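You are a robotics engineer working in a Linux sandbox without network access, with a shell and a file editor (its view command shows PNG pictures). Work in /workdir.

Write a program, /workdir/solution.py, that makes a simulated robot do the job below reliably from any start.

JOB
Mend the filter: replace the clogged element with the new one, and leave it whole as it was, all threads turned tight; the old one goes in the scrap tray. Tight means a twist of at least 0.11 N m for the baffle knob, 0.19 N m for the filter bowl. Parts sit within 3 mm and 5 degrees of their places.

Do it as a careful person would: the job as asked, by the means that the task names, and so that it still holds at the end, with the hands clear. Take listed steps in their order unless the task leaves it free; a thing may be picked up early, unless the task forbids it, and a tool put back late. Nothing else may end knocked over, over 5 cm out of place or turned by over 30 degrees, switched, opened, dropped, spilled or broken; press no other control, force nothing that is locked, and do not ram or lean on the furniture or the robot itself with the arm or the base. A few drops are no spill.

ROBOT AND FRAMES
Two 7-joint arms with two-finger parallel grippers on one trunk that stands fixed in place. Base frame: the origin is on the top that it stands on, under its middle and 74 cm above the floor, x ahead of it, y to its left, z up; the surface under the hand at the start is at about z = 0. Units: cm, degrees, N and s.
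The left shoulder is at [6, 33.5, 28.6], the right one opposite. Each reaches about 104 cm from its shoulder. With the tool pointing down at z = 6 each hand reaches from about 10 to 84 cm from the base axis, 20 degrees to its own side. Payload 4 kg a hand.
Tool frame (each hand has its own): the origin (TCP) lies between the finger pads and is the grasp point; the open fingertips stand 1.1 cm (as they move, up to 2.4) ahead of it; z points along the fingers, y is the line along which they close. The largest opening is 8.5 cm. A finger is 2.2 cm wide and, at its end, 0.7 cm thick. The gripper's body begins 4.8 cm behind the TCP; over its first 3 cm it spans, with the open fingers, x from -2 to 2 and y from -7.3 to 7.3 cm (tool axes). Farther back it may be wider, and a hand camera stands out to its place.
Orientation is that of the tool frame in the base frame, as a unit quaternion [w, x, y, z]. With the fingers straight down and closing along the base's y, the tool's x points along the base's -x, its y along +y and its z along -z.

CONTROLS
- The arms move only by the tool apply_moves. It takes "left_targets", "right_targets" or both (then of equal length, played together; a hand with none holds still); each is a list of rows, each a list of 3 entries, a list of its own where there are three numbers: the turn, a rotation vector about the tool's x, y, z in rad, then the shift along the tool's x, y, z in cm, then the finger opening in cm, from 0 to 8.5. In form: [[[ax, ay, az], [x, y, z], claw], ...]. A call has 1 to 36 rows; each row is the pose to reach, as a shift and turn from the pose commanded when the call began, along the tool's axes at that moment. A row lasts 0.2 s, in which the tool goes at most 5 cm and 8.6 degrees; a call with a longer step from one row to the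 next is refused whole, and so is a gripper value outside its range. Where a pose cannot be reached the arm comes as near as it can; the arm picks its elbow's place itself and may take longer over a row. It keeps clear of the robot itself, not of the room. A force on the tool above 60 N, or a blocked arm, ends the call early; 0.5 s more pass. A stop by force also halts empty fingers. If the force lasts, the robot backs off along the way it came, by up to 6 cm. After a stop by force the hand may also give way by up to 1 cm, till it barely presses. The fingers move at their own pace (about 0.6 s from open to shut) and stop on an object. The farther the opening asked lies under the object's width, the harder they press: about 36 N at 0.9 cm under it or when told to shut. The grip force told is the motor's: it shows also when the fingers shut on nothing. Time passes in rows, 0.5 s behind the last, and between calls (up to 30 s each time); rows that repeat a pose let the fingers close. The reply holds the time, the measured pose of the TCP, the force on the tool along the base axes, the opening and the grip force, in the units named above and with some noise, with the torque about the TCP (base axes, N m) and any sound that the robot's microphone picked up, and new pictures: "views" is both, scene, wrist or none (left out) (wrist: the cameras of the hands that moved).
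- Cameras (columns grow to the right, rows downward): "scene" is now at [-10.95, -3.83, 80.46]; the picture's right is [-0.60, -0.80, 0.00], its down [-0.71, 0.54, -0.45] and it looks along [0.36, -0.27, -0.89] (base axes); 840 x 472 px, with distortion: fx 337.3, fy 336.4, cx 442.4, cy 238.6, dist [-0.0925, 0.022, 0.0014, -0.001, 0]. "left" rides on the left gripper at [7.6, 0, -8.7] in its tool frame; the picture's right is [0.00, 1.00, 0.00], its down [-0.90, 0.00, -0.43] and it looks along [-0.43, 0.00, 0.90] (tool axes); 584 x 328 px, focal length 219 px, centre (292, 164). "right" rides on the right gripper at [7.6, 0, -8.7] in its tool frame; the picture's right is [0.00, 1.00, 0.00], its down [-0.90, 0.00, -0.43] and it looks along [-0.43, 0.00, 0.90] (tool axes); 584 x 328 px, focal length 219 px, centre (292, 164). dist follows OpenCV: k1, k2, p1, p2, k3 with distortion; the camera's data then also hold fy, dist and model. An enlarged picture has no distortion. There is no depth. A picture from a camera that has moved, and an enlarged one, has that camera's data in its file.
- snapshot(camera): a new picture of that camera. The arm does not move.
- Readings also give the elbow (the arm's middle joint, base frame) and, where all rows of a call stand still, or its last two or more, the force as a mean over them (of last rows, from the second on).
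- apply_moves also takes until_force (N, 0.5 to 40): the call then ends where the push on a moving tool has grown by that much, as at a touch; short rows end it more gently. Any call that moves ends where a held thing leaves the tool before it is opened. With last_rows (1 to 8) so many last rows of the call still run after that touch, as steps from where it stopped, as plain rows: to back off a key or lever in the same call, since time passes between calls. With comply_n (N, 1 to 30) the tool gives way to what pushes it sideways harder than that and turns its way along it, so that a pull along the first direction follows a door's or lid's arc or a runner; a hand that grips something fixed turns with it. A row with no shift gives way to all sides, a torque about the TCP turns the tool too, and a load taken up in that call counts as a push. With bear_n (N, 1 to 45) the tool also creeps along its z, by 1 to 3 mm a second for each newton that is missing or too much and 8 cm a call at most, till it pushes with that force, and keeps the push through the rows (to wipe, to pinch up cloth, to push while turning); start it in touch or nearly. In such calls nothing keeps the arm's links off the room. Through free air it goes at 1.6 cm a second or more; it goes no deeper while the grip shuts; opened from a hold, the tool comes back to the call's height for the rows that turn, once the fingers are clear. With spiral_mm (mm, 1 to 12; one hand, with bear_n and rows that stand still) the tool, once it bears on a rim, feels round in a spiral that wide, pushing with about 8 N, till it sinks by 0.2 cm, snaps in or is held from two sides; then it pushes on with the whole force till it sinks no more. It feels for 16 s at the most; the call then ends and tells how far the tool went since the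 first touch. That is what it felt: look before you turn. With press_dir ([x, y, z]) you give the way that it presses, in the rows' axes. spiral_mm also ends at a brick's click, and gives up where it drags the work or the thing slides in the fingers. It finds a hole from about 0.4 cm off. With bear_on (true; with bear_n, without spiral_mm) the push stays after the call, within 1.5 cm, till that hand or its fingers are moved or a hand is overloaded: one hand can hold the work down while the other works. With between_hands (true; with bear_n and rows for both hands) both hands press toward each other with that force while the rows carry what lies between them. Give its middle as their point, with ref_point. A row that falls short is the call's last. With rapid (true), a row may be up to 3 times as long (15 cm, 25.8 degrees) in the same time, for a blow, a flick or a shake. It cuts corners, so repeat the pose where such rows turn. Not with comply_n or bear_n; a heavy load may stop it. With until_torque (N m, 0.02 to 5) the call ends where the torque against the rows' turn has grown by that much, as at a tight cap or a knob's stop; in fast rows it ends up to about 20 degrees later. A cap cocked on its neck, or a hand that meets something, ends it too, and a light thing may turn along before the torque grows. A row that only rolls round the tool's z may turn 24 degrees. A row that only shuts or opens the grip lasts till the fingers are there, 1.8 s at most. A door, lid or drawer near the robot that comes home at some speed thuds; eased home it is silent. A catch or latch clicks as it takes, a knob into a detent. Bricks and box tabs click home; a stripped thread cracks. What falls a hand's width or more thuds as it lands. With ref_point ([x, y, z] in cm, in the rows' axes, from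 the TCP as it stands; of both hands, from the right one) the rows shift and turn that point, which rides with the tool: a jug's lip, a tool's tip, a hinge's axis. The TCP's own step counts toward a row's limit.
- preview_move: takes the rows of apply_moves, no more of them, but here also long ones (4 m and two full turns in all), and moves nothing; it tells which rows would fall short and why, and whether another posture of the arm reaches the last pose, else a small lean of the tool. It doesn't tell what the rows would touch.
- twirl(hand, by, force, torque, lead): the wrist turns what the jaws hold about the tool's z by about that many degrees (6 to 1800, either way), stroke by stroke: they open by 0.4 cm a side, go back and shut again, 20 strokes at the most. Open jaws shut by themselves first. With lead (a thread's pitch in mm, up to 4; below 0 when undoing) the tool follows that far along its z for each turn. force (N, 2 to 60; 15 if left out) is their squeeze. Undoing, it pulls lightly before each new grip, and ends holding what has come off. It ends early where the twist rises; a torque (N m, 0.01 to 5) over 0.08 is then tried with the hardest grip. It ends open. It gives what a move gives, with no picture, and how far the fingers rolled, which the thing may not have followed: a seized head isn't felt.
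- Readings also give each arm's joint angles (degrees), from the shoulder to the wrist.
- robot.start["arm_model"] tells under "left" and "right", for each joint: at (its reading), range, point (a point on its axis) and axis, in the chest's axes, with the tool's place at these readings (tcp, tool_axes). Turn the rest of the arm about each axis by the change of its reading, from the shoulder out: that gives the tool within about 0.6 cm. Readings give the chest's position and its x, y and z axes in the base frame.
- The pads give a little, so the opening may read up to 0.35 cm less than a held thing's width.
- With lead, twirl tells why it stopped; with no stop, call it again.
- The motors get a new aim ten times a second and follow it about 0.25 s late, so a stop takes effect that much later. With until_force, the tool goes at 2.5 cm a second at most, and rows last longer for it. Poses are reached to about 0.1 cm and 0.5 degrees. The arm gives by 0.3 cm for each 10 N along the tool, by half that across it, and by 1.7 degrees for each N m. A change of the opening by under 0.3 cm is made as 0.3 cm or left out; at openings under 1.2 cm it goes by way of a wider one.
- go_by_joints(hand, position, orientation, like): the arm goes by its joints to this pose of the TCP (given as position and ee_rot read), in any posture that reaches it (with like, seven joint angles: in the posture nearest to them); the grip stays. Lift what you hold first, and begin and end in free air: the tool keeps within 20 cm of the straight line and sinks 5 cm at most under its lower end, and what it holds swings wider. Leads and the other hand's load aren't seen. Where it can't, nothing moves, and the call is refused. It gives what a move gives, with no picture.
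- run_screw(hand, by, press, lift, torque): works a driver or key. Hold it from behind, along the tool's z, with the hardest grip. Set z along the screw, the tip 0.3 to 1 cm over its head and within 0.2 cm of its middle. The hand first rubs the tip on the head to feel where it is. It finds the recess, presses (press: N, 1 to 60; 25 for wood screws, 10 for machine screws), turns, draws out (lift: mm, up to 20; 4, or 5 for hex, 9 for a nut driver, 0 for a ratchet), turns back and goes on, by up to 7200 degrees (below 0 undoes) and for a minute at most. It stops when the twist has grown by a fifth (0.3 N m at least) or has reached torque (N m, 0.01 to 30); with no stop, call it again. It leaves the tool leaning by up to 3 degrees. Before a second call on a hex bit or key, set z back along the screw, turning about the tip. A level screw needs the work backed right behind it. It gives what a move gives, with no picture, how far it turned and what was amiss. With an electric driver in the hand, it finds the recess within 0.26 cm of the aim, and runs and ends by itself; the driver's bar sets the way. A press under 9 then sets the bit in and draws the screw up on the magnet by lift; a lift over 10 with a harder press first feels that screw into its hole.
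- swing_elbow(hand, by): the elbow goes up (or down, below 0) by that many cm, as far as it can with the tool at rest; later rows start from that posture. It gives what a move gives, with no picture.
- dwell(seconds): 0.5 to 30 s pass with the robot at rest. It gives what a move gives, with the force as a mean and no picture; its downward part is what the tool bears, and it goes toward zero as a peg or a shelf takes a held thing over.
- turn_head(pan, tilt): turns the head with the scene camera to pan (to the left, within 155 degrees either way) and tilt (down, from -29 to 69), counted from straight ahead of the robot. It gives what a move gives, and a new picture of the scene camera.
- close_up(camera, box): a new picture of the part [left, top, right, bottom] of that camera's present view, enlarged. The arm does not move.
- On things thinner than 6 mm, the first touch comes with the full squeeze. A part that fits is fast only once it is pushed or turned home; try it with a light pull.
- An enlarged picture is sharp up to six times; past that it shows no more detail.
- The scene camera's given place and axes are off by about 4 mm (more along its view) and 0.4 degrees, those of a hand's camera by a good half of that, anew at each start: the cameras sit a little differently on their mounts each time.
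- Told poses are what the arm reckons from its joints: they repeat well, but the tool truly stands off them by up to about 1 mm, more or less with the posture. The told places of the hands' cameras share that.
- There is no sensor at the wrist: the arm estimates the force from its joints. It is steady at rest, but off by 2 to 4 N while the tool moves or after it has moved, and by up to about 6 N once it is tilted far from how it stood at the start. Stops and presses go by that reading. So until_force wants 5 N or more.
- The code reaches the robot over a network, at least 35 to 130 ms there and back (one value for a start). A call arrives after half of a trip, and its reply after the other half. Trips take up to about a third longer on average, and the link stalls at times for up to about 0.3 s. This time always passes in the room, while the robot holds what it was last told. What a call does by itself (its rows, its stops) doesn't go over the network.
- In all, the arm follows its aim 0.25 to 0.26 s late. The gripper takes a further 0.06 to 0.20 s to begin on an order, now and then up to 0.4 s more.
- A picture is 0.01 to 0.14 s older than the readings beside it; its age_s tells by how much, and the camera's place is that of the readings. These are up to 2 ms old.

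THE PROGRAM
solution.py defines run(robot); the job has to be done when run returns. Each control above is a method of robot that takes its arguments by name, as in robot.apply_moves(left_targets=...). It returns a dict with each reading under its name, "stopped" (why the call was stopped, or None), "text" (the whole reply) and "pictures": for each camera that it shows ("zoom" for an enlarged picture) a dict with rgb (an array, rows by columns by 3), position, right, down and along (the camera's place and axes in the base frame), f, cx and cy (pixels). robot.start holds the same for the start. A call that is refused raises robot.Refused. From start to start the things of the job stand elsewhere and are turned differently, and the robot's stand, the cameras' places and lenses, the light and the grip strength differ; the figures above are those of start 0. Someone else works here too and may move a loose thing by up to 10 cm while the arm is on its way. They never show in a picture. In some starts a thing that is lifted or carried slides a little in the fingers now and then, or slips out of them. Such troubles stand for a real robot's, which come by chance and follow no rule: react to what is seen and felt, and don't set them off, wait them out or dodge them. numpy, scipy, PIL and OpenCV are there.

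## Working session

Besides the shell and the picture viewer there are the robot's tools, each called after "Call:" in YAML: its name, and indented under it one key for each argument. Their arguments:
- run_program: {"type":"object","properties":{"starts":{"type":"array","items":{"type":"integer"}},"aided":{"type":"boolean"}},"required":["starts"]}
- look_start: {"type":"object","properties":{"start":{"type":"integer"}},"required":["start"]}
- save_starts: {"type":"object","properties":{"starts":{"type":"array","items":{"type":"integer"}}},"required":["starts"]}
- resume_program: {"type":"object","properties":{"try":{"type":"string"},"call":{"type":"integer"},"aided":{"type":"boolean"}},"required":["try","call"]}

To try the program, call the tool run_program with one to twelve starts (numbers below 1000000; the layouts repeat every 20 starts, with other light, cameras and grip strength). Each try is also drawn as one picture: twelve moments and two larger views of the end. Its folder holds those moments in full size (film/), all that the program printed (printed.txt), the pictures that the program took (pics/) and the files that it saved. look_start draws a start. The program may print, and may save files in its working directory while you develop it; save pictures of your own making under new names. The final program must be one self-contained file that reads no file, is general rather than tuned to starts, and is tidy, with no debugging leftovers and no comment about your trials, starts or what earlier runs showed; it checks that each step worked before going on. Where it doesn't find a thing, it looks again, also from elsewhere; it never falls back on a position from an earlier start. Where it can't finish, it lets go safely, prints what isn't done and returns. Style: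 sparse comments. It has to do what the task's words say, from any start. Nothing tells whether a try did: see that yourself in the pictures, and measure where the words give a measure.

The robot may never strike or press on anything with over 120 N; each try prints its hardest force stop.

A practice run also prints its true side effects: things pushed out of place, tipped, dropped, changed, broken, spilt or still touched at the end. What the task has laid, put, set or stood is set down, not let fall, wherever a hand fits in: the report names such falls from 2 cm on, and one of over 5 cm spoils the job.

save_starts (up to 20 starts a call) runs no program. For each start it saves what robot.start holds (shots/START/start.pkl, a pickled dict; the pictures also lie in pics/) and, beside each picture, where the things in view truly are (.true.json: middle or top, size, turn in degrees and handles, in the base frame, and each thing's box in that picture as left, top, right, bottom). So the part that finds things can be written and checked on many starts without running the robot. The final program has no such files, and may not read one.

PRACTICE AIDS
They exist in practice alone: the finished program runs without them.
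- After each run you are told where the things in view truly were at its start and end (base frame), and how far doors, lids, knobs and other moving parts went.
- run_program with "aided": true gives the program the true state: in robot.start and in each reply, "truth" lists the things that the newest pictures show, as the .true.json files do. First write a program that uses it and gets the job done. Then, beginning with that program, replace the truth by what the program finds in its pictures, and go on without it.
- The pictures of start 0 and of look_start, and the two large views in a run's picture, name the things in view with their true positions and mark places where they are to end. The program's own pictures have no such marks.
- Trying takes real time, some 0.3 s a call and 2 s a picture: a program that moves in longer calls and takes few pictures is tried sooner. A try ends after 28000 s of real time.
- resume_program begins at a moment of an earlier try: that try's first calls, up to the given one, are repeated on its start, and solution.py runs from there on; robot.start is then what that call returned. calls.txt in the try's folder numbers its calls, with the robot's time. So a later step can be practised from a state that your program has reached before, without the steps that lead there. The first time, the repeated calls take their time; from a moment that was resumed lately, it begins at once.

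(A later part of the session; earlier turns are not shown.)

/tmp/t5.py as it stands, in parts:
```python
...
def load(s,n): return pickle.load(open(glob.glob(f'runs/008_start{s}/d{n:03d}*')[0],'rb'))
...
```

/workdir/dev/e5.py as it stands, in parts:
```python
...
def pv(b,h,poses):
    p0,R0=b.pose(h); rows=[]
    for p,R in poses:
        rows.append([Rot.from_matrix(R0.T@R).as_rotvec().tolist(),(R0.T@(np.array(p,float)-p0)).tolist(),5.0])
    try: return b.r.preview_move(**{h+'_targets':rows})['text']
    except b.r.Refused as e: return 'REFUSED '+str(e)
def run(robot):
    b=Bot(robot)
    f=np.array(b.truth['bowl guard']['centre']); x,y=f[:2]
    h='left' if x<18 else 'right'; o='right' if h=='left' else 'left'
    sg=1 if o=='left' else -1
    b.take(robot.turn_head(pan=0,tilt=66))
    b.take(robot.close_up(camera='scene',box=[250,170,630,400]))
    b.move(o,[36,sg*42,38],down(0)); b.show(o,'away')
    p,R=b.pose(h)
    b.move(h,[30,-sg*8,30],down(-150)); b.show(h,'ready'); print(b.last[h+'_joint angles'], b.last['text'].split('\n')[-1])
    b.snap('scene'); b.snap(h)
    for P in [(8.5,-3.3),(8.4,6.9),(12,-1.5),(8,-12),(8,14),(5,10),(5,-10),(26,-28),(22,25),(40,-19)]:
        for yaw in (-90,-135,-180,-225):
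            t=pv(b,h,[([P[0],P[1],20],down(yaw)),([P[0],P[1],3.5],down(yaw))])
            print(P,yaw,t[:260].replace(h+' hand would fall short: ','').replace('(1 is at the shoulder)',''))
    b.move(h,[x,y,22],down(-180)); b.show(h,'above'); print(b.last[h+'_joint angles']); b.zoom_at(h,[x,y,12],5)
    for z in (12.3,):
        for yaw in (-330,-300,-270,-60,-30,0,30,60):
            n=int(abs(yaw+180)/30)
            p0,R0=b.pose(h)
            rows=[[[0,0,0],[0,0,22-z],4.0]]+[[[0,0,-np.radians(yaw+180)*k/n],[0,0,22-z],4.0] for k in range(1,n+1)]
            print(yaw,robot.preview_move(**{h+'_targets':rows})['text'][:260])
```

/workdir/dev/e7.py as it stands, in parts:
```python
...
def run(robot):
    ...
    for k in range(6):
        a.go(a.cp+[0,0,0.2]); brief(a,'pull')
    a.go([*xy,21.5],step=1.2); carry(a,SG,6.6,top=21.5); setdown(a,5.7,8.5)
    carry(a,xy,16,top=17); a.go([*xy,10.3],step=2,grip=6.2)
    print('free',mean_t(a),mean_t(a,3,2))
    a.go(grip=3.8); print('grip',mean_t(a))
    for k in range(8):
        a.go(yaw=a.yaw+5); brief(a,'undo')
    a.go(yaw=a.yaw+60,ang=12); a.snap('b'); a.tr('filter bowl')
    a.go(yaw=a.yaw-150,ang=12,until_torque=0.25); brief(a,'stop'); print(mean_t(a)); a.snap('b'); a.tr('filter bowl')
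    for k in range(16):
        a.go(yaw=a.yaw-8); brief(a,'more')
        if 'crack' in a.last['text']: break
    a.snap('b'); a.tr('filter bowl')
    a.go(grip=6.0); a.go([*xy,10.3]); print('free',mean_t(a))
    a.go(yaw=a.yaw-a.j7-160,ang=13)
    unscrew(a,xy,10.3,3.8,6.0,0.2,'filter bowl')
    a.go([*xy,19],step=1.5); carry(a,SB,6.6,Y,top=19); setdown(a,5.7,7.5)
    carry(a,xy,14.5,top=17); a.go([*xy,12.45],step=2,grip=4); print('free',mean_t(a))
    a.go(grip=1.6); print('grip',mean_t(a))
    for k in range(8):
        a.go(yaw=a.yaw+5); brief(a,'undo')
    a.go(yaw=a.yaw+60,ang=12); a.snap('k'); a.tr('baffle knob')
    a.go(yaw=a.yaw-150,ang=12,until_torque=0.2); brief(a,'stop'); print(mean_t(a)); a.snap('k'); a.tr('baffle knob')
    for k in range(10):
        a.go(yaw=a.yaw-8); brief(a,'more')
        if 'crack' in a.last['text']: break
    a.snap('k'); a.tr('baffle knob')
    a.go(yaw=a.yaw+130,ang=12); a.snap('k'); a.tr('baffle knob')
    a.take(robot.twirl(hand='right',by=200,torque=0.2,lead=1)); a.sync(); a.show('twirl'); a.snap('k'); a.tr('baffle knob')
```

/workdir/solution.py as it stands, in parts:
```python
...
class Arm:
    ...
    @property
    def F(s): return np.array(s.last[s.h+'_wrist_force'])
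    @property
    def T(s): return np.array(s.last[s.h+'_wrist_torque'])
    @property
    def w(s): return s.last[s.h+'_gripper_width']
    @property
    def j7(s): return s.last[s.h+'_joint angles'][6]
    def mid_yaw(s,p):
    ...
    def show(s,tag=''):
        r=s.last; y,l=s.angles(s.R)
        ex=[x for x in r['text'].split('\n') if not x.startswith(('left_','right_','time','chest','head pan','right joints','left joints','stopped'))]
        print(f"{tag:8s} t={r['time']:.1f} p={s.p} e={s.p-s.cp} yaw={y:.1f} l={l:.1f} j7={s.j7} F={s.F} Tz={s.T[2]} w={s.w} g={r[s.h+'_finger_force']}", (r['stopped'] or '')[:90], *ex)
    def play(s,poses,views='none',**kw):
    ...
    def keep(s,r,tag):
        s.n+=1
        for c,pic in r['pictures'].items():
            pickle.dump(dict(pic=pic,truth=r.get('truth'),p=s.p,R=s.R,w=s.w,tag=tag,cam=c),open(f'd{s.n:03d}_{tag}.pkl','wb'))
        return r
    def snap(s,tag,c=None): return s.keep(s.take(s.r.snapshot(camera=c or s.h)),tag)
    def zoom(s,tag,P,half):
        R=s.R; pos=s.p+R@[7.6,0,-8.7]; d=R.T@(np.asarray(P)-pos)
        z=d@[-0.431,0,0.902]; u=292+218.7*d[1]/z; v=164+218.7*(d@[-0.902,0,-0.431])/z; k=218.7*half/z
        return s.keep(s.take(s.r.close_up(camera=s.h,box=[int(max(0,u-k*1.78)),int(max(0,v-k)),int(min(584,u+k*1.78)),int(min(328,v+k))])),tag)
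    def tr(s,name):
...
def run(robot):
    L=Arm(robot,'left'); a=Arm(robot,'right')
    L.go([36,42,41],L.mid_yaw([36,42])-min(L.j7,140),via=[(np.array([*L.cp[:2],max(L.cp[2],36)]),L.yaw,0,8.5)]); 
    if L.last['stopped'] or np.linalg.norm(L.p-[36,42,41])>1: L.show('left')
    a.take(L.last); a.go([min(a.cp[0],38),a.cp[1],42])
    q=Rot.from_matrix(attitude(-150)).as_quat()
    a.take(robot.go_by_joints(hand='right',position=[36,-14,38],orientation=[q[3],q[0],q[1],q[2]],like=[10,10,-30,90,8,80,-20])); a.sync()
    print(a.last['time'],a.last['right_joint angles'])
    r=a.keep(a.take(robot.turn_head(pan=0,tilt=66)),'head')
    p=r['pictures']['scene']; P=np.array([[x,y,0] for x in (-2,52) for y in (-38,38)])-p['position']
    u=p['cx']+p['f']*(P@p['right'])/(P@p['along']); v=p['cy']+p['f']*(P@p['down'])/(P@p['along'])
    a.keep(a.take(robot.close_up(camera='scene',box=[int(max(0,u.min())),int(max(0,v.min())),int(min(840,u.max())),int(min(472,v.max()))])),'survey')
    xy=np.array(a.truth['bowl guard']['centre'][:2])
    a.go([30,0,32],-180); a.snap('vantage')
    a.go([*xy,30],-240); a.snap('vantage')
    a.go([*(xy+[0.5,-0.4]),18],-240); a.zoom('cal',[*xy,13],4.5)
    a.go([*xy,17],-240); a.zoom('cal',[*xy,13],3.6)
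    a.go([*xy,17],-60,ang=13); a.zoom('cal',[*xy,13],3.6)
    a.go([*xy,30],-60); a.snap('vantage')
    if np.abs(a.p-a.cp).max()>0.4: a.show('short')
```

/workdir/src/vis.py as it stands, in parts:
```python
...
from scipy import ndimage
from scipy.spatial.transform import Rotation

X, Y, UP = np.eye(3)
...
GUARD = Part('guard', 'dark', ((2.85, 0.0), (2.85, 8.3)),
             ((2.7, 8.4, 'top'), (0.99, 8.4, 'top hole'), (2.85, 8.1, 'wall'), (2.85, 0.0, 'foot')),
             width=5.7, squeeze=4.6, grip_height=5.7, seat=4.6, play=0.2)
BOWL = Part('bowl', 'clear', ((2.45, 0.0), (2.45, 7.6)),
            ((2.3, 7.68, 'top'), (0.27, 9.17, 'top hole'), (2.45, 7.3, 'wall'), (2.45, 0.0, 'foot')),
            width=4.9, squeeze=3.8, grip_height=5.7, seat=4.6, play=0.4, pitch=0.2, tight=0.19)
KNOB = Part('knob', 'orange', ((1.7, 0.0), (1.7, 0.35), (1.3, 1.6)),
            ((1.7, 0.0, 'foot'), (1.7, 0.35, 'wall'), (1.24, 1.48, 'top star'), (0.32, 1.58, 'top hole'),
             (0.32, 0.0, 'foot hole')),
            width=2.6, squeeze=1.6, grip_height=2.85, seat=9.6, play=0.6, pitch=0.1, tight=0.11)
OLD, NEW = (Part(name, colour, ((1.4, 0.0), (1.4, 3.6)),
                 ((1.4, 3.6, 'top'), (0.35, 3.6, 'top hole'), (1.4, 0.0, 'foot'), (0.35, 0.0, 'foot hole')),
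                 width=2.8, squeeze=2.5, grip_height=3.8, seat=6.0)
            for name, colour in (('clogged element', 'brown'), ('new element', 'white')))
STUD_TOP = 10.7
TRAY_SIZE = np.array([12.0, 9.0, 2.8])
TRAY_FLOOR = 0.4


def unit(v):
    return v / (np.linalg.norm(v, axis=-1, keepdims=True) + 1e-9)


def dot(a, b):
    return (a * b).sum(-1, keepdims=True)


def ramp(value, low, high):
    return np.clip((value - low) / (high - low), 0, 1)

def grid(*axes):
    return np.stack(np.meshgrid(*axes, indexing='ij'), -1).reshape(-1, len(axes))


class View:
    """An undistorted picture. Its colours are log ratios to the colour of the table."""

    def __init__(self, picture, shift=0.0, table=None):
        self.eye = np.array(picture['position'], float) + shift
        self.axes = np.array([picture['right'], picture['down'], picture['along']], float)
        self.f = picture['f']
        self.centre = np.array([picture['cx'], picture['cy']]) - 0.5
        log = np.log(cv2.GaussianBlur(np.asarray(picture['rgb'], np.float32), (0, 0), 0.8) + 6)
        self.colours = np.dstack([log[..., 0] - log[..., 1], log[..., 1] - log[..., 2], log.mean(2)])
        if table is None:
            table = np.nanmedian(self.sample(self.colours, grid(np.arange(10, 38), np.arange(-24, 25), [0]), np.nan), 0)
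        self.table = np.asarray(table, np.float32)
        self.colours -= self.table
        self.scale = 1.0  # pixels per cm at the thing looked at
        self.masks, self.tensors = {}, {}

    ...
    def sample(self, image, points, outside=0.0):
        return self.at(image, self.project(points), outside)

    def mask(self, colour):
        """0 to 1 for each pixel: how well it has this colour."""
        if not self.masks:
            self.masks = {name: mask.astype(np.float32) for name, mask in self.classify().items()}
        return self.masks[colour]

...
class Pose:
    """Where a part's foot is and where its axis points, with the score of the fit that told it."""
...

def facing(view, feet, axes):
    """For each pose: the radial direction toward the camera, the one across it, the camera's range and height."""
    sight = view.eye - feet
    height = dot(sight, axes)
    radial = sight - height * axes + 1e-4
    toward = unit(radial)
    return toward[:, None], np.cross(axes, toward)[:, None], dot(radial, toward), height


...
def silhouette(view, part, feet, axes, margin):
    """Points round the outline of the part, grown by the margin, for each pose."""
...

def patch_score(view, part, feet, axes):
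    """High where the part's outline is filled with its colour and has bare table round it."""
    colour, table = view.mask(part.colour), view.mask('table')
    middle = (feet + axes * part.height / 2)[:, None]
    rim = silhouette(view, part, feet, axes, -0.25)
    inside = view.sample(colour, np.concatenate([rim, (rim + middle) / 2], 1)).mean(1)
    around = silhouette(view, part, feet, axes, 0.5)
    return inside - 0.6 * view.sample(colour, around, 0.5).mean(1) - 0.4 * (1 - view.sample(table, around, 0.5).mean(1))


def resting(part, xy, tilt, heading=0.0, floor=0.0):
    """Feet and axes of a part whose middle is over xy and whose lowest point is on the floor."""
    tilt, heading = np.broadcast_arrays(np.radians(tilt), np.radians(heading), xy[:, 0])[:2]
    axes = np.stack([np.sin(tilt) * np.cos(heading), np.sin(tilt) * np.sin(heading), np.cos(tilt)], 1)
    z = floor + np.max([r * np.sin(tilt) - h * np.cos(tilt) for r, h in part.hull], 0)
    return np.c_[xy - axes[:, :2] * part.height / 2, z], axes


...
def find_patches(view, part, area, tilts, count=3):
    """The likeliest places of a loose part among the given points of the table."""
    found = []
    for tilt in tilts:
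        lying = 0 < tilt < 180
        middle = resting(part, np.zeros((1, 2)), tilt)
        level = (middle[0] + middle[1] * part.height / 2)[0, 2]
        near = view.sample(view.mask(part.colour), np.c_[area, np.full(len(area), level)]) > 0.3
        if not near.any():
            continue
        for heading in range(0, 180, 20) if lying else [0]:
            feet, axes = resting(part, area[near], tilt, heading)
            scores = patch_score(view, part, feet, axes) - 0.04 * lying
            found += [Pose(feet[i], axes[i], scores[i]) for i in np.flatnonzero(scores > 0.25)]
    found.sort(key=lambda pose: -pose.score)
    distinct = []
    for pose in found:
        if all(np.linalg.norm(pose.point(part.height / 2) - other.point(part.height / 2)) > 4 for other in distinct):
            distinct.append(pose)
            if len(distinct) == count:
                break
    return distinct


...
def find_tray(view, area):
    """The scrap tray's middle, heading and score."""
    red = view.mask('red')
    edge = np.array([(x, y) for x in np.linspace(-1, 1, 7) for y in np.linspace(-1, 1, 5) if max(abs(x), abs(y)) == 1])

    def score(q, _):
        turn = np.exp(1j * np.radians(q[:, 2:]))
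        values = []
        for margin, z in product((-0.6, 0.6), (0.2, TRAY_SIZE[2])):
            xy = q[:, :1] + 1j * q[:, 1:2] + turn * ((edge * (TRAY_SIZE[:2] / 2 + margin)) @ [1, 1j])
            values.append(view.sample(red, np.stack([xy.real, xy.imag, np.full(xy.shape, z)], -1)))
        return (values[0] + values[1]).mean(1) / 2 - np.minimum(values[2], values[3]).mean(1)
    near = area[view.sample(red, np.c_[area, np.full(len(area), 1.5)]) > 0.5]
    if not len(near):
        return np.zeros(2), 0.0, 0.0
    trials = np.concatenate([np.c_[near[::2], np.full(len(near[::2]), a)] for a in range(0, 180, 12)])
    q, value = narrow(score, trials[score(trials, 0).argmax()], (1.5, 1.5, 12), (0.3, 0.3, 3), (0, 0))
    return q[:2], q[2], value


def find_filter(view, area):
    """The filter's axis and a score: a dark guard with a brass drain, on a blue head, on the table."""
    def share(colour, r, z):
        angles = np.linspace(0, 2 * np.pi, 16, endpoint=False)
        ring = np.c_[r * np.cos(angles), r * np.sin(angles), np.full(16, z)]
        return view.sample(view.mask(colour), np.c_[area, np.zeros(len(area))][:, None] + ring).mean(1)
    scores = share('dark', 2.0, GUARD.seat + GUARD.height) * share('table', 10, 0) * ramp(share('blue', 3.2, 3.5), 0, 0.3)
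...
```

```bash
cd /workdir; python3 - <<'E'
s=open('src/vis.py').read()
s=s.replace('''from scipy.spatial.transform import Rotation
''','''from scipy.spatial.distance import cdist
from scipy.spatial.transform import Rotation
''')
s=s.replace('''TRAY_FLOOR = 0.4
''','''TRAY_FLOOR = 0.4
TIPS = 2.4  # how far the fingertips reach past the TCP
HOVER = 4.4  # TCP height above a part that is looked at
WORK_YAW = -150.0


class Retry(Exception):
    """A step went wrong; a new look and another try may mend it."""


class Unfinished(Exception):
    """The job cannot be taken further."""
''')
s=s.replace('''class View:''','''def on_level(xy, z):
    return np.c_[xy, np.full(len(xy), z)]


def apart(a, b):
    """Distance as seen from above."""
    return np.linalg.norm(np.asarray(a)[..., :2] - np.asarray(b)[..., :2], axis=-1)


class View:''')
s=s.replace('''def facing(view''','''class Tray(NamedTuple):
    middle: np.ndarray
    heading: float
    score: float

    def outside(self, xy):
        """How far these points lie outside its walls."""
        local = (xy - self.middle) @ [1, 1j] / np.exp(1j * np.radians(self.heading))
        return np.maximum(np.abs(local.real) - TRAY_SIZE[0] / 2, np.abs(local.imag) - TRAY_SIZE[1] / 2)


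def outline(part, pose, margin=0.0):
    """Points on a cylinder round the part."""
    angles = np.linspace(0, 2 * np.pi, 12, endpoint=False)
    ring = (part.radius + margin) * np.c_[np.cos(angles), np.sin(angles)] @ np.linalg.svd(pose.axis[None])[2][1:]
    return np.concatenate([pose.point(z) + ring for z in np.linspace(0, part.top, 5)])


def facing(view''')
a=s.index('def patch_score'); b=s.index('def resting')
s=s[:a]+'''def fill_score(view, part, feet, axes):
    """The share of the part's outline that has its colour."""
    rim = silhouette(view, part, feet, axes, -0.25)
    middle = (feet + axes * part.height / 2)[:, None]
    return view.sample(view.mask(part.colour), np.concatenate([rim, (rim + middle) / 2], 1)).mean(1)


def patch_score(view, part, feet, axes):
    """High where the part's outline is filled with its colour and has bare table round it."""
    around = silhouette(view, part, feet, axes, 0.5)
    colour, table = (view.sample(view.mask(name), around, 0.5).mean(1) for name in (part.colour, 'table'))
    return fill_score(view, part, feet, axes) - 0.6 * colour - 0.4 * (1 - table)


def shows(view, part, pose):
    return pose.score > 0.38 and fill_score(view, part, pose.foot[None], pose.axis[None])[0] > 0.35


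'''+s[b:]
s=s.replace("np.c_[area, np.full(len(area), level)]","on_level(area, level)").replace("np.c_[area, np.full(len(area), 1.5)]","on_level(area, 1.5)").replace("np.c_[area, np.zeros(len(area))][:, None]","on_level(area, 0)[:, None]")
s=s.replace('''    """The scrap tray's middle, heading and score."""\n''','')
s=s.replace("return np.zeros(2), 0.0, 0.0","return Tray(np.zeros(2), 0.0, 0.0)").replace("    return q[:2], q[2], value","    return Tray(q[:2], q[2], value)")
s=s.replace("np.concatenate([np.c_[near[::2], np.full(len(near[::2]), a)] for a in range(0, 180, 12)])","np.concatenate([on_level(near[::2], heading) for heading in range(0, 180, 12)])")
open('src/vis.py','w').write(s)
E
cat > src/ctl.py <<'E'


def attitude(yaw, lean):
    return Rotation.from_euler('ZY', [yaw, 180 + lean], degrees=True).as_matrix()


class Aim(NamedTuple):
    """A pose of the tool and an opening. The yaw is not wrapped; a positive lean raises the hand's camera."""
    x: float
    y: float
    z: float
    yaw: float
    lean: float
    grip: float

    @property
    def point(self):
        return np.array(self[:3])

    @property
    def rotation(self):
        return attitude(self.yaw, self.lean)

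    def but(self, **changes):
        return self._replace(**changes)

    def raised(self, height):
        return self.but(z=self.z + height)

    def swung(self, angle, axis):
        """Turned about the upright line through a point."""
        arm = (self.point[:2] - axis) @ [1, 1j] * np.exp(1j * np.radians(angle))
        return self.but(x=axis[0] + arm.real, y=axis[1] + arm.imag, yaw=self.yaw + angle)


class Arm:
    """Moves one hand through aims given in the base frame, and minds what it holds."""

    def __init__(self, robot, hand):
        self.robot, self.hand = robot, hand
        self.side = 1 if hand == 'left' else -1
        self.shoulder = np.array([6.0, 33.5 * self.side, 28.6])
        self.reading = robot.start
        self.sounds = ''
        self.load = None  # the part carried
        self.hold = None  # its pose in the tool frame
        self.sync(8.5)

    def read(self, name):
        return np.array(self.reading[f'{self.hand}_{name}'], float)

    @property
    def position(self):
        return self.read('position')

    @property
    def rotation(self):
        return Rotation.from_quat(np.roll(self.read('ee_rot'), -1)).as_matrix()

    @property
    def gripping(self):
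        return self.read('finger_force') > 6

    @property
    def load_pose(self):
        return Pose(self.position + self.rotation @ self.hold.foot, self.rotation @ self.hold.axis)

    def note_load(self, part, pose):
        between_pads = self.rotation * [1, 0, 1]
        self.load = part
        self.hold = Pose((pose.foot - self.position) @ between_pads, unit(pose.axis @ between_pads))

    def middle_yaw(self, point):
        """The yaw that leaves the last joint near the middle of its range."""
        return np.degrees(np.arctan2(point[1] - self.shoulder[1], point[0] - self.shoulder[0])) + 170 * self.side

    def sync(self, grip):
        """Take the measured pose for the commanded one."""
        self.commanded = rotation = self.rotation
        yaw = np.degrees(np.arctan2(-rotation[0, 1], rotation[1, 1]))
        leaned = attitude(yaw, 0).T @ rotation
        rough = self.middle_yaw(self.position) - self.side * self.read('joint angles')[6]
        yaw += 360 * round((rough - yaw) / 360)
        self.aim = Aim(*self.position, yaw, np.degrees(np.arctan2(leaned[0, 2], leaned[2, 2])), grip)

    def path(self, aims, step, turn):
        rows, start = [], self.aim
        for aim in aims:
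            change = np.subtract(aim, start)
            only_rolls = not change[[0, 1, 2, 4]].any() and aim.lean == 0
            most_turn = max(turn, 23) if only_rolls else turn
            count = int(np.ceil(max(np.linalg.norm(change[:3]) / step, np.hypot(*change[3:5]) / most_turn, 1)))
            rows += [Aim(*row[:5], aim.grip) for row in np.linspace(start, aim, count + 1)[1:]]
            start = aim
        return rows

    def targets(self, rows):
        return {f'{self.hand}_targets': [[Rotation.from_matrix(self.commanded.T @ row.rotation).as_rotvec().tolist(),
                                          ((row.point - self.aim.point) @ self.commanded).tolist(),
                                          float(row.grip)] for row in rows]}

    def reaches(self, aims):
        return 'fall short' not in self.robot.preview_move(**self.targets(self.path(aims, 15, 45)))['text']

    def move(self, *aims, step=4.5, **options):
        """Go through the aims. Returns whether the move was stopped."""
        rows = self.path(aims, step, 8)
        while rows:
            batch, rows = rows[:36], rows[36:]
            self.reading = reply = self.robot.apply_moves(**self.targets(batch), views='none', **options)
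            self.sounds += ' '.join(line for line in reply['text'].splitlines() if 'heard' in line)
            self.aim, self.commanded = batch[-1], batch[-1].rotation
            if reply['stopped'] or 'short' in reply['text'] or 'bear_n' in options:
                self.sync(self.aim.grip)
                break
        if self.load and not self.gripping:
            self.load = None
            raise Retry('it slipped out of the fingers')
        return bool(self.reading['stopped'])

    def go(self, *aims, **options):
        """A move through free air, which has to arrive."""
        if self.move(*aims, **options) or np.linalg.norm(self.position - aims[-1].point) > 1:
            raise Retry('the hand did not get there')

    def lower(self, goal, force, step, due=-np.inf):
        """Go down to the goal or to a touch, and tell whether there was one.

        A touch above the height where one is due counts only if it repeats.
        """
        touches = []
        while self.move(goal, step=step, until_force=force):
            z = self.position[2]
            if z < due or len(touches) > 3 or any(abs(z - earlier) < 0.25 for earlier in touches):
                return True
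            touches.append(z)
            self.move(goal.but(z=z + 0.5))
        return False

    def follows_pull(self):
        """Whether what is gripped comes along with a light pull."""
        z = self.position[2]
        self.move(self.aim.but(z=z + 0.35))
        return self.position[2] - z > 0.18

    def go_by_joints(self, aim, like):
        quaternion = np.roll(Rotation.from_matrix(aim.rotation).as_quat(), 1)
        self.reading = self.robot.go_by_joints(hand=self.hand, position=aim.point.tolist(),
                                               orientation=quaternion.tolist(), like=like)
        self.sync(self.aim.grip)

    def gaps(self, aim, columns):
        """Sideways and upward gaps from discs that stand for the hand and its load to upright columns."""
        half = aim.grip / 2
        finger = [(-0.65, half + 0.4, TIPS, 0.6), (0.65, half + 0.4, TIPS, 0.6), (0, half + 1.1, -1, 1.3),
                  (0, half / 2 + 3.4, -3.5, 1.9)]
        discs = [(x, side * y, z, r) for x, y, z, r in finger for side in (-1, 1)]
        discs += [(0, 0, -5, 2), (0, 0, -8, 4.2), (0, 0, -16, 4.8), (0, 0, -24, 4.8), (0, 0, -31, 5),
                  (7.6, 0, -7.2, 3), (5, 0, -15, 4.8)]
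        if self.load:
            discs += [(*self.hold.point(z), self.load.radius) for z in np.linspace(0, self.load.top, 3)]
        discs = np.array(discs)
        centres, radii = aim.point + discs[:, :3] @ aim.rotation.T, discs[:, 3:]
        lowest = centres[:, 2:] - radii * abs(np.sin(np.radians(aim.lean)))
        return cdist(centres[:, :2], columns[:, :2]) - radii, lowest - columns[:, 2]


def frame(picture, points):
    """The box of a picture that holds these points."""
    local = (points - picture['position']) @ np.transpose([picture[axis] for axis in ('right', 'down', 'along')])
    pixels = [picture['cx'], picture['cy']] + picture['f'] * local[:, :2] / np.maximum(local[:, 2:], 1)
    return np.clip([pixels.min(0), pixels.max(0)], 0, np.shape(picture['rgb'])[1::-1]).astype(int).ravel().tolist()


class Eyes:
    """The head's camera and that of the working hand."""

    def __init__(self, arm):
        self.arm, self.robot = arm, arm.robot
        self.first_picture, self.first_tool = self.robot.start['pictures'][arm.hand], (arm.position, arm.rotation)
        self.shift = np.zeros(3)  # of the hand's camera from its told place, in tool axes
        self.bench_box = self.scene_table = self.hand_table = None

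    def face_bench(self):
        picture = self.robot.turn_head(pan=0, tilt=66)['pictures']['scene']
        self.bench_box = frame(picture, grid([-2, 52], [-38, 38], [0]))

    def scene(self):
        picture = self.robot.close_up(camera='scene', box=self.bench_box)['pictures']['zoom']
        view = View(picture, table=self.scene_table)
        self.scene_table = view.table
        return view

    def wide(self):
        picture = self.robot.snapshot(camera=self.arm.hand)['pictures'][self.arm.hand]
        view = View(picture, self.arm.rotation @ self.shift, self.hand_table)
        self.hand_table = view.table
        return view

    def close(self, points):
        position, rotation = self.first_tool
        box = frame(self.first_picture, position + (points - self.arm.position) @ self.arm.rotation @ rotation.T)
        picture = self.robot.close_up(camera=self.arm.hand, box=box)['pictures']['zoom']
        return View(picture, self.arm.rotation @ self.shift, self.hand_table)


class Bench:
    """What stands on the table, as far as the pictures have shown it."""
    XS, YS = np.arange(-6, 66), np.arange(-48, 49)
    CELLS = grid(XS, YS)
    AREA = grid(np.arange(2, 52, 0.4), np.arange(-36, 36, 0.4))

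    def __init__(self):
        self.bare = np.zeros(len(self.CELLS), bool)  # in the newest pictures
        self.charted = self.bare.copy()  # once seen bare, or under a known thing
        self.axis = None
        self.stack = {part: part.seat for part in (OLD, KNOB, BOWL, GUARD)}
        self.loose = {}
        self.tray, self.tray_seen = None, False

    @property
    def top(self):
        return max([STUD_TOP] + [foot + part.top for part, foot in self.stack.items()])

    def depth(self, cells):
        """For each cell, how far inside the given ones it lies."""
        return ndimage.distance_transform_edt(cells.reshape(len(self.XS), -1)).ravel()

    def under(self, part, margin):
        return cdist(self.CELLS, outline(part, self.loose[part])[:, :2]).min(1) < margin

    def chart(self, views):
        self.bare = np.zeros_like(self.bare)
        for view in views:
            table = view.sample(view.mask('table'), on_level(self.CELLS, 0))
            table *= apart(self.CELLS, view.eye) < 1.6 * view.eye[2]
            self.bare |= ndimage.median_filter(table.reshape(len(self.XS), -1), 3).ravel() > 0.5
        self.charted |= self.bare

    def update(self, views):
        """Take in new pictures, the most exact one first, and follow things that have been moved."""
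        self.chart(views)
        tray = next((tray for tray in (find_tray(view, self.AREA) for view in views) if tray.score > 0.72), None)
        self.tray, self.tray_seen = tray or self.tray, tray is not None
        if self.tray_seen:
            self.charted |= tray.outside(self.CELLS) < 2.5
        for part, pose in self.loose.items():
            if self.bare[apart(self.CELLS, pose.point(part.height / 2)).argmin()]:
                self.loose[part] = next((guess for guess in self.guesses(part, views, pose) if guess.score > 0.5), pose)

    def guesses(self, part, views, known):
        """Likely poses of a loose part, the best first."""
        taken = [self.axis, np.zeros(2)] + [pose.foot for other, pose in self.loose.items() if other is not part]
        area = self.AREA[np.all([apart(self.AREA, place) > 4 for place in taken], 0)]
        found = [pose for view in views for pose in find_patches(view, part, area, (0,))]
        for pose in found if known else []:
            pose.score -= 0.015 * min(apart(pose.foot, known.foot), 20)
        found.sort(key=lambda pose: -pose.score)
        return [pose for k, pose in enumerate(found) if all(apart(pose.foot, other.foot) > 3 for other in found[:k])]

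    def columns(self, without=None):
        """Tops of upright columns that the hand has to keep off. What is not known is taken to be tall."""
        unknown = self.depth(~self.charted)
        heights = np.minimum(5 + 2 * unknown, 27) * (unknown > 0)
        for place, reach, height in ((np.zeros(2), 10, 3.5), (self.axis, 9.5, 4.8)):
            heights = np.where(apart(self.CELLS, place) < reach, np.minimum(heights, height), heights)
        for part in self.loose:
            heights[self.under(part, 3)] = 0
        columns = [np.c_[self.CELLS, heights][heights > 0], [[*self.axis, STUD_TOP]]]
        columns += [outline(part, Pose(np.r_[self.axis, foot], UP)) for part, foot in self.stack.items()]
        columns += [outline(part, pose) for part, pose in self.loose.items() if part is not without]
        if self.tray:
            columns.append(on_level(self.AREA[np.abs(self.tray.outside(self.AREA) + 0.2) < 0.2], TRAY_SIZE[2]))
        return np.concatenate(columns)

    def free_spot(self, shoulder):
        """A roomy place near the filter where the hand can stand upright."""
        room = self.depth(self.bare)
        for part, pose in self.loose.items():
            room = np.minimum(room, apart(self.CELLS, pose.foot) - part.radius)
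        distance = apart(self.CELLS, self.axis)
        room *= (distance > 11) & (self.CELLS[:, 0] > 11) & (apart(self.CELLS, shoulder) > 30)
        best = np.argmax(np.minimum(room, 9) - 0.1 * distance)
        if room[best] < 4.5:
            raise Retry('there is no room to put it down')
        return self.CELLS[best].astype(float)


class Job:
    def __init__(self, robot):
        self.robot = robot
        self.arm = Arm(robot, 'right')
        self.eyes = Eyes(self.arm)
        self.bench = Bench()
        self.stroke = None  # least and greatest yaw for turning a part on the filter
        self.guard_yaw = 0.0  # at which the held guard faces as it first did

    # Getting about

    def route(self, goal):
        """Up, across and down to the goal, over whatever stands between."""
        start = self.arm.aim
        z = max(start.z, goal.z)
        length = max(apart(start, goal) / 2, np.hypot(start.yaw - goal.yaw, start.lean - goal.lean) / 12)
        if length > 1:
            columns = self.bench.columns()
            for aim in np.linspace(start, goal, 2 + int(length)):
                beside, above = self.arm.gaps(Aim(*aim), columns)
                z = max(z, min(aim[2] + 2 - above[beside < 1.5].min(initial=np.inf), 34))
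        return [start.but(z=z), goal.but(z=z), goal]

    def travel(self, goal):
        self.arm.go(*self.route(goal))

    def choose(self, aims, lean=0.0, without=None):
        """Of these low aims the best that can be reached: roomy, near the given lean and the usual yaw."""
        columns = self.bench.columns(without)

        def cost(aim):
            room = np.maximum(*self.arm.gaps(aim, columns)).min()
            return abs(aim.lean - lean) / 4 + abs(aim.yaw - WORK_YAW) / 60 - 6 * min(room, 1.8)

        def unfolded(aim):
            return np.linalg.norm(aim.point - 31 * aim.rotation[:, 2] - self.arm.shoulder) > 27
        aims = [aim for aim in aims if unfolded(aim) and abs(aim.yaw - self.arm.middle_yaw(aim)) < 155]
        for aim in sorted(aims, key=cost)[:40]:
            if self.arm.reaches(self.route(aim.raised(10)) + [aim]):
                return aim
        raise Retry('the place is out of reach')

    def over_filter(self, z, yaw=WORK_YAW):
        return Aim(*self.bench.axis, z, yaw, 0, self.arm.aim.grip)

    def lookouts(self):
        grip = self.arm.aim.grip
        return ([self.over_filter(30, yaw) for yaw in (-240, -60)]
                + [Aim(x, y, 32, -180, 0, grip) for x, y in ((30, 0), (24, 16), (32, -18))])

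    # Looking

    def survey(self):
        views = [self.eyes.wide(), self.eyes.scene()]
        self.bench.update(views)
        return views

    def prepare(self):
        self.ready_arms()
        self.eyes.face_bench()
        scene = self.eyes.scene()
        self.bench.chart([scene])
        rough, score = find_filter(scene, self.bench.AREA)
        places = [rough] * bool(score > 0.3) + [(24, -4), (24, 10), (30, -14)]
        for place in places:
            self.arm.go(Aim(*place, 32, -240, 0, 8.5))
            view = self.eyes.wide()
            self.bench.chart([view])
            self.bench.axis, score = find_filter(view, self.bench.AREA)
            if score > 0.3 and self.calibrate():
                break
        else:
            raise Unfinished('the filter cannot be found')
        guesses = self.bench.guesses(NEW, self.survey() + [view, scene], None)
        if guesses:
            self.bench.loose[NEW] = guesses[0]
        self.measure_stroke()

    def ready_arms(self):
        """Move the left hand aside, and give the right arm a posture that leaves its wrist free to roll."""
        left, arm = Arm(self.robot, 'left'), self.arm
        aside = Aim(36, 42, 41, left.middle_yaw((36, 42)) - min(left.read('joint angles')[6], 140), 0, 8.5)
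        left.move(left.aim.but(z=max(left.aim.z, 36)), aside)
        arm.move(arm.aim.but(x=min(arm.aim.x, 38), z=42))
        for place in ((36, -14, 38), (40, -20, 42), (32, -8, 44)):
            try:
                return arm.go_by_joints(Aim(*place, WORK_YAW, 0, 8.5), like=[10, 10, -30, 90, 8, 80, -20])
            except self.robot.Refused:
                continue
        raise Unfinished('the right arm cannot take its working posture')

    def calibrate(self):
        """Sight the guard from opposite sides. That gives the filter's axis and the hand camera's true place."""
        arm, foot = self.arm, np.r_[self.bench.axis, GUARD.seat]
        matrix, values = [0.05 * np.eye(5)[2:]], [np.zeros(3)]
        for yaw in (-240, -60):
            aim = Aim(*foot[:2], GUARD.seat + GUARD.top + HOVER, yaw, 0, 8.5)
            arm.go(aim.but(z=arm.aim.z, yaw=arm.aim.yaw), aim.but(z=arm.aim.z), aim)
            guess = Pose(foot, UP)
            view = self.eyes.close(outline(GUARD, guess, 1.8))
            ray, across = unit(guess.point(GUARD.top) - view.eye), view.axes[0]
            pose = fit(view, GUARD, guess, [(across, 1.6, 0.08, 0), (np.cross(ray, across), 1.6, 0.08, 0), (ray, 1, 0.25, 0)])
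            if not shows(view, GUARD, pose):
                arm.go(aim.but(z=32))
                return False
            trust = np.eye(3) - 0.75 * np.outer(ray, ray)
            matrix.append(trust @ np.c_[-X, -Y, arm.rotation])
            values.append(trust @ (GUARD.seat * UP - pose.foot))
            foot = np.r_[pose.foot[:2], GUARD.seat]
        solution = np.linalg.lstsq(np.concatenate(matrix), np.concatenate(values), rcond=None)[0]
        self.bench.axis, self.eyes.shift = solution[:2], solution[2:]
        return True

    def measure_stroke(self):
        middle = self.arm.middle_yaw(self.bench.axis)

        def limit(way):
            for span in range(160, 20, -20):
                aims = [self.over_filter(z, middle + way * turn) for z, turn in ((10, 0), (10, span + 10), (18, span + 10))]
                if self.arm.reaches(aims):
                    return middle + way * span
            return middle + way * 20
        self.stroke = limit(-1), limit(1)

    def height_on_filter(self, part):
        """The height of the part's foot on the filter, or None if it isn't there."""
        self.travel(self.over_filter(max(part.seat + part.top, STUD_TOP - 1) + HOVER).but(grip=part.width + 2.2))
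        guess = Pose(np.r_[self.bench.axis, part.seat + 0.7], UP)
        view = self.eyes.close(outline(part, guess, 1.2))
        pose = fit(view, part, guess, [(UP, 1.1, 0.06, 0), (view.axes[0], 0.2, 0.06, 0)])
        return pose.foot[2] if shows(view, part, pose) else None

    def locate(self, part):
        """Find a loose part and end hovering over it."""
        known = self.bench.loose.get(part)
        for vantage in ([self.grip_aim(part, known).but(z=16)] if known else []) + self.lookouts():
            self.travel(vantage)
            for guess in (self.bench.guesses(part, self.survey(), known) + [known] * bool(known))[:3]:
                pose = self.examine(part, guess)
                if pose:
                    return pose
        raise Unfinished(f'the {part.name} cannot be found')

    def examine(self, part, guess):
        """Look closely at a place. Returns the part's pose if it is there."""
        for _ in range(3):
            self.bench.loose[part] = guess
            try:
                goal = self.grip_aim(part, guess)
            except Retry:
                return None
            self.travel(goal.but(z=part.top + HOVER))
            view = self.eyes.close(outline(part, guess, 2))
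            pose = fit(view, part, guess, [(X, 1.6, 0.08, 0), (Y, 1.6, 0.08, 0)])
            if not shows(view, part, pose):
                return None
            if apart(pose.foot, guess.foot) < 1:
                self.bench.loose[part] = pose
                return pose
            guess = pose
        return None

    def inspect_load(self):
        """See how the part now lies in the fingers, between which it can slide and pivot."""
        arm, part = self.arm, self.arm.load
        expected, (forward, across, along) = arm.load_pose, arm.rotation.T
        points = outline(part, expected, 1.0)
        view = self.eyes.close(np.r_[points, points - 2 * UP])
        stiff = part.height ** -0.5
        slides = [(forward, 0.9, 0.09, 0.2 * stiff), (along, 3, 0.12, 0.005), (across, 0, 0.06, 0)]
        pose = fit(view, part, expected, slides, [(across, 20, 4, 0.01 * stiff)], sides=False)
        if pose.score > 0.33:
            arm.note_load(part, pose)

    # Taking and putting down

    def attitudes(self, lean=0.0):
        return product(range(-330, 91, 15), lean + np.array([0, -12, 12, -25, 25]))

    def grip_aim(self, part, pose):
        aims = [Aim(*pose.point(part.grip_height), yaw, lean, part.width + 2.2) for yaw, lean in self.attitudes()]
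        return self.choose(aims, without=part)

    def upright_lean(self):
        """The lean of the tool that stands its load upright."""
        return np.degrees(np.arctan2(self.arm.hold.axis[0], -self.arm.hold.axis[2]))

    def placing(self, xy, floor, yaw, lean):
        """The aim that rests the load at that height with its middle over xy."""
        rotation = attitude(yaw, lean)
        pose = Pose(rotation @ self.arm.hold.foot, rotation @ self.arm.hold.axis)
        heading = np.degrees(np.arctan2(pose.axis[1], pose.axis[0]))
        foot = resting(self.arm.load, xy[None], pose.tilt, heading, floor)[0][0]
        return Aim(*(foot - pose.foot), yaw, lean, self.arm.aim.grip)

    def placing_aim(self, xy, floor):
        upright = self.upright_lean()
        return self.choose([self.placing(xy, floor, yaw, lean) for yaw, lean in self.attitudes(upright)], upright)

    def reach_down(self, goal):
        self.arm.go(goal.but(z=self.arm.aim.z))
        if self.arm.lower(goal, force=6, step=0.5):
            raise Retry('something is in the way of the fingers')

    def check_grip(self, part):
        if not self.arm.gripping or abs(self.arm.read('gripper_width') + 0.1 - part.width) > 0.4:
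            raise Retry('the fingers did not close on it')

    def grasp(self, part, pose):
        self.arm.move(self.arm.aim.but(grip=part.squeeze))
        self.check_grip(part)
        self.arm.note_load(part, pose)
        if part is GUARD:
            self.guard_yaw += self.arm.aim.yaw

    def let_go(self, part):
        arm = self.arm
        if arm.load is GUARD:
            self.guard_yaw -= arm.aim.yaw
        arm.load = None
        eased = arm.aim.but(z=arm.position[2])
        arm.move(eased, eased.but(grip=part.width + 1.2))

    def pick_up(self, part):
        arm, bench = self.arm, self.bench
        pose = self.locate(part)
        self.reach_down(Aim(*pose.point(part.grip_height), *arm.aim[3:]))
        self.grasp(part, pose)
        bench.charted |= bench.under(part, 3)
        del bench.loose[part]
        arm.go(arm.aim.raised(3), step=1)
        self.inspect_load()

    def set_down(self, xy, floor, yaw, lean):
        """Lower the load till it stands, let go and rise clear of it."""
        arm, part = self.arm, self.arm.load
        self.travel(self.placing(xy, floor + 3.5, yaw, lean))
        self.inspect_load()
        goal = self.placing(xy, floor, yaw, lean)
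        arm.go(goal.but(z=arm.aim.z))
        arm.lower(goal.but(z=max(goal.z - 0.8, floor + TIPS - 0.2)), force=5, step=0.25, due=goal.z + 0.5)
        if arm.position[2] > goal.z + 1:
            raise Retry('something is in the way under it')
        self.let_go(part)
        self.bench.loose[part] = Pose(np.r_[xy, floor], UP)
        arm.go(arm.aim.but(z=floor + part.top + HOVER), step=1.5)

    def park(self, part):
        self.survey()
        spot = self.bench.free_spot(self.arm.shoulder)
        goal = self.placing_aim(spot, 0)
        self.set_down(spot, 0, goal.yaw, goal.lean)
        self.examine(part, self.bench.loose[part]) or self.locate(part)

    def scrap(self, part):
        bench = self.bench
        for vantage in ([self.placing_aim(bench.tray.middle, TRAY_FLOOR).raised(8)] if bench.tray else []) + self.lookouts():
            self.travel(vantage)
            self.survey()
            if bench.tray_seen:
                break
        else:
            raise Unfinished('the scrap tray cannot be found')
        place = bench.tray.middle
        goal = self.placing_aim(place, TRAY_FLOOR)
        self.set_down(place, TRAY_FLOOR, goal.yaw, goal.lean)
        self.travel(self.arm.aim.raised(5))
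        view = self.survey()[0]
        around = on_level(place + grid(np.linspace(-2, 2, 9), np.linspace(-2, 2, 9)), 2)
        if bench.tray.outside(place) > -1.5 or view.sample(view.mask('red'), around).mean() > 0.85:
            raise Retry('it is not in the tray')
        self.travel(self.over_filter(STUD_TOP + HOVER + 1))

    # Work on the filter

    def regrip(self, part, foot, yaw):
        """Open a little, roll to the yaw on the filter's axis, and grip again."""
        arm = self.arm
        eased = arm.aim.but(z=arm.position[2])
        centred = self.over_filter(foot + part.grip_height, eased.yaw).but(grip=part.width + 1.2)
        rolled = centred.but(yaw=yaw)
        arm.move(eased, eased.but(grip=centred.grip), centred, rolled, rolled.but(grip=part.squeeze))
        self.check_grip(part)

    def take_off(self, part):
        arm, bench = self.arm, self.bench
        foot = bench.stack[part]
        hover = self.over_filter(bench.top + HOVER, self.stroke[0] if part.pitch else WORK_YAW).but(grip=part.width + 2.2)
        self.travel(hover)
        self.reach_down(hover.but(z=foot + part.grip_height))
        if part.pitch:
            self.unscrew(part)
        else:
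            self.grasp(part, Pose(np.r_[bench.axis, foot], UP))
            if arm.move(arm.aim.raised(2.5), step=0.3, until_force=40):
                self.let_go(part)
                raise Retry('it does not come off')
        del bench.stack[part]
        arm.go(arm.aim.raised(bench.top + 2.5 - arm.load_pose.foot[2]), step=1.2)
        self.inspect_load()

    def unscrew(self, part):
        arm, (low, high) = self.arm, self.stroke
        rise = part.pitch * (high - low) / 360
        for foot in np.arange(self.bench.stack[part], part.seat + part.play + 4 * part.pitch, rise):
            foot = min(foot, part.seat + part.play + 0.1)
            self.regrip(part, foot, low)
            gripped = arm.aim
            arm.move(gripped.but(yaw=high))
            if arm.follows_pull() and not arm.move(arm.aim.raised(0.8), step=0.15, until_force=7):
                arm.note_load(part, Pose(np.r_[self.bench.axis, foot + arm.position[2] - gripped.z], UP))
                return
        raise Retry('it does not come unscrewed')

    def put_on(self, part):
        """Lower the load over the stud or what is on it, till it rests there."""
        arm, bench = self.arm, self.bench
        yaw = self.stroke[1] if part.pitch else WORK_YAW
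        if part is GUARD:
            yaw = np.clip(WORK_YAW + (self.guard_yaw - WORK_YAW + 180) % 360 - 180, *self.stroke)
        self.travel(self.placing(bench.axis, bench.top + 2.5, yaw, self.upright_lean()))
        self.inspect_load()
        poised = self.placing(bench.axis, bench.top + 0.6, yaw, self.upright_lean())
        arm.go(poised.but(z=arm.aim.z), poised, step=1)
        x, y = 2 * poised.point[:2] - arm.position[:2]
        seated = poised.but(x=x, y=y).raised(part.seat - bench.top - 0.6)
        due = seated.z + part.play + (0.25 if part.pitch else 0.2 * part.height)
        arm.move(seated.but(z=poised.z))
        for _ in range(3):
            arm.lower(seated.raised(-0.5), force=5, step=0.2, due=due)
            if arm.position[2] < due:
                bench.stack[part] = part.seat + part.play
                return
            arm.move(arm.aim, arm.aim, bear_n=8, spiral_mm=4, press_dir=(-UP @ arm.commanded).tolist())
            seated = seated.but(x=arm.aim.x, y=arm.aim.y)
        raise Retry('it does not go on')

    def screw_on(self, part):
        """Turn the part down till the twist, over that of free turning, is surely enough."""
        arm, (low, high) = self.arm, self.stroke
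        axis = arm.load_pose.foot[:2]
        pressed = arm.aim.raised(-0.2)
        arm.move(*[pressed.swung(-angle, axis) for angle in np.arange(0, min(high - low, 280), 8)], until_torque=0.35)
        turned = high - arm.aim.yaw
        self.let_go(part)
        idle, rising = [], []
        while turned < 360 * (part.play / part.pitch + 4):
            self.regrip(part, part.seat + max(0, part.play + part.pitch * (1 - turned / 360)), high)
            pressed = arm.aim.raised(-0.2)
            arm.move(pressed)
            idle = idle or self.feel_twist(pressed)
            while arm.aim.yaw > low + 20:
                if not rising:
                    arm.move(pressed.but(yaw=arm.aim.yaw), pressed.but(yaw=low + 28), until_torque=0.3)
                twists = self.feel_twist(pressed)
                rise = np.mean(rising + twists) - np.median(idle)
                if rise < 0.8 * part.tight:
                    idle, rising = idle + twists, []
                    continue
                rising += twists
                if len(rising) >= 8 and rise - 0.18 / np.sqrt(len(rising)) > part.tight:
                    return self.let_go(part)
            turned += high - arm.aim.yaw
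        raise Retry('it does not turn tight')

    def feel_twist(self, aim):
        twists = []
        for _ in range(4):
            self.arm.move(aim.but(yaw=self.arm.aim.yaw - 7))
            twists.append(self.arm.read('wrist_torque')[2])
        return twists

    def snap_on(self, part):
        """Press the guard home with the shut fingertips, beside the bowl's drain."""
        arm, bench = self.arm, self.bench
        self.let_go(part)
        if 'snap' in arm.sounds:
            return
        above = self.over_filter(bench.top + TIPS + 2.5, arm.aim.yaw)
        x, y = bench.axis + 1.7 * above.rotation[:2, 1]
        tips = above.but(x=x, y=y, grip=0)
        arm.go(arm.aim.but(z=above.z), above, above.but(grip=0), tips, step=2)
        home = tips.but(z=part.seat + part.top + TIPS)
        arm.lower(home, force=6, step=0.3, due=home.z + 0.6)
        while 'snap' not in arm.sounds and arm.read('wrist_force')[2] < 42 and arm.aim.z > home.z - 1.8:
            arm.move(tips.but(z=arm.aim.z - 0.25))
        arm.go(tips)
        if 'snap' not in arm.sounds:
            hover = above.but(grip=part.width + 2.2)
            arm.go(hover)
            self.reach_down(hover.but(z=part.seat + part.grip_height))
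            self.regrip(part, part.seat, hover.yaw)
            loose = arm.follows_pull()
            self.let_go(part)
            if loose:
                raise Retry('it has not snapped on')

    def mount(self, part):
        if abs(self.upright_lean()) > 20:
            self.park(part)
            raise Retry('it was askew in the fingers')
        self.arm.sounds = ''
        self.put_on(part)
        if part.pitch:
            self.screw_on(part)
        elif part is GUARD:
            self.snap_on(part)
        else:
            self.let_go(part)
        foot = self.height_on_filter(part)
        if foot is None or foot > part.seat + 0.3:
            raise Retry('it is not on its seat')
        self.bench.stack[part] = part.seat

    def handle(self, part, action):
        """Take the part from wherever it is and do the action with it, trying again after a trouble."""
        troubled = False
        for _ in range(6):
            try:
                if troubled:
                    self.recover(part)
                if not self.arm.load:
                    (self.take_off if part in self.bench.stack else self.pick_up)(part)
                return action(part)
            except (Retry, self.robot.Refused) as trouble:
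                print(f'The {part.name}: {trouble}.')
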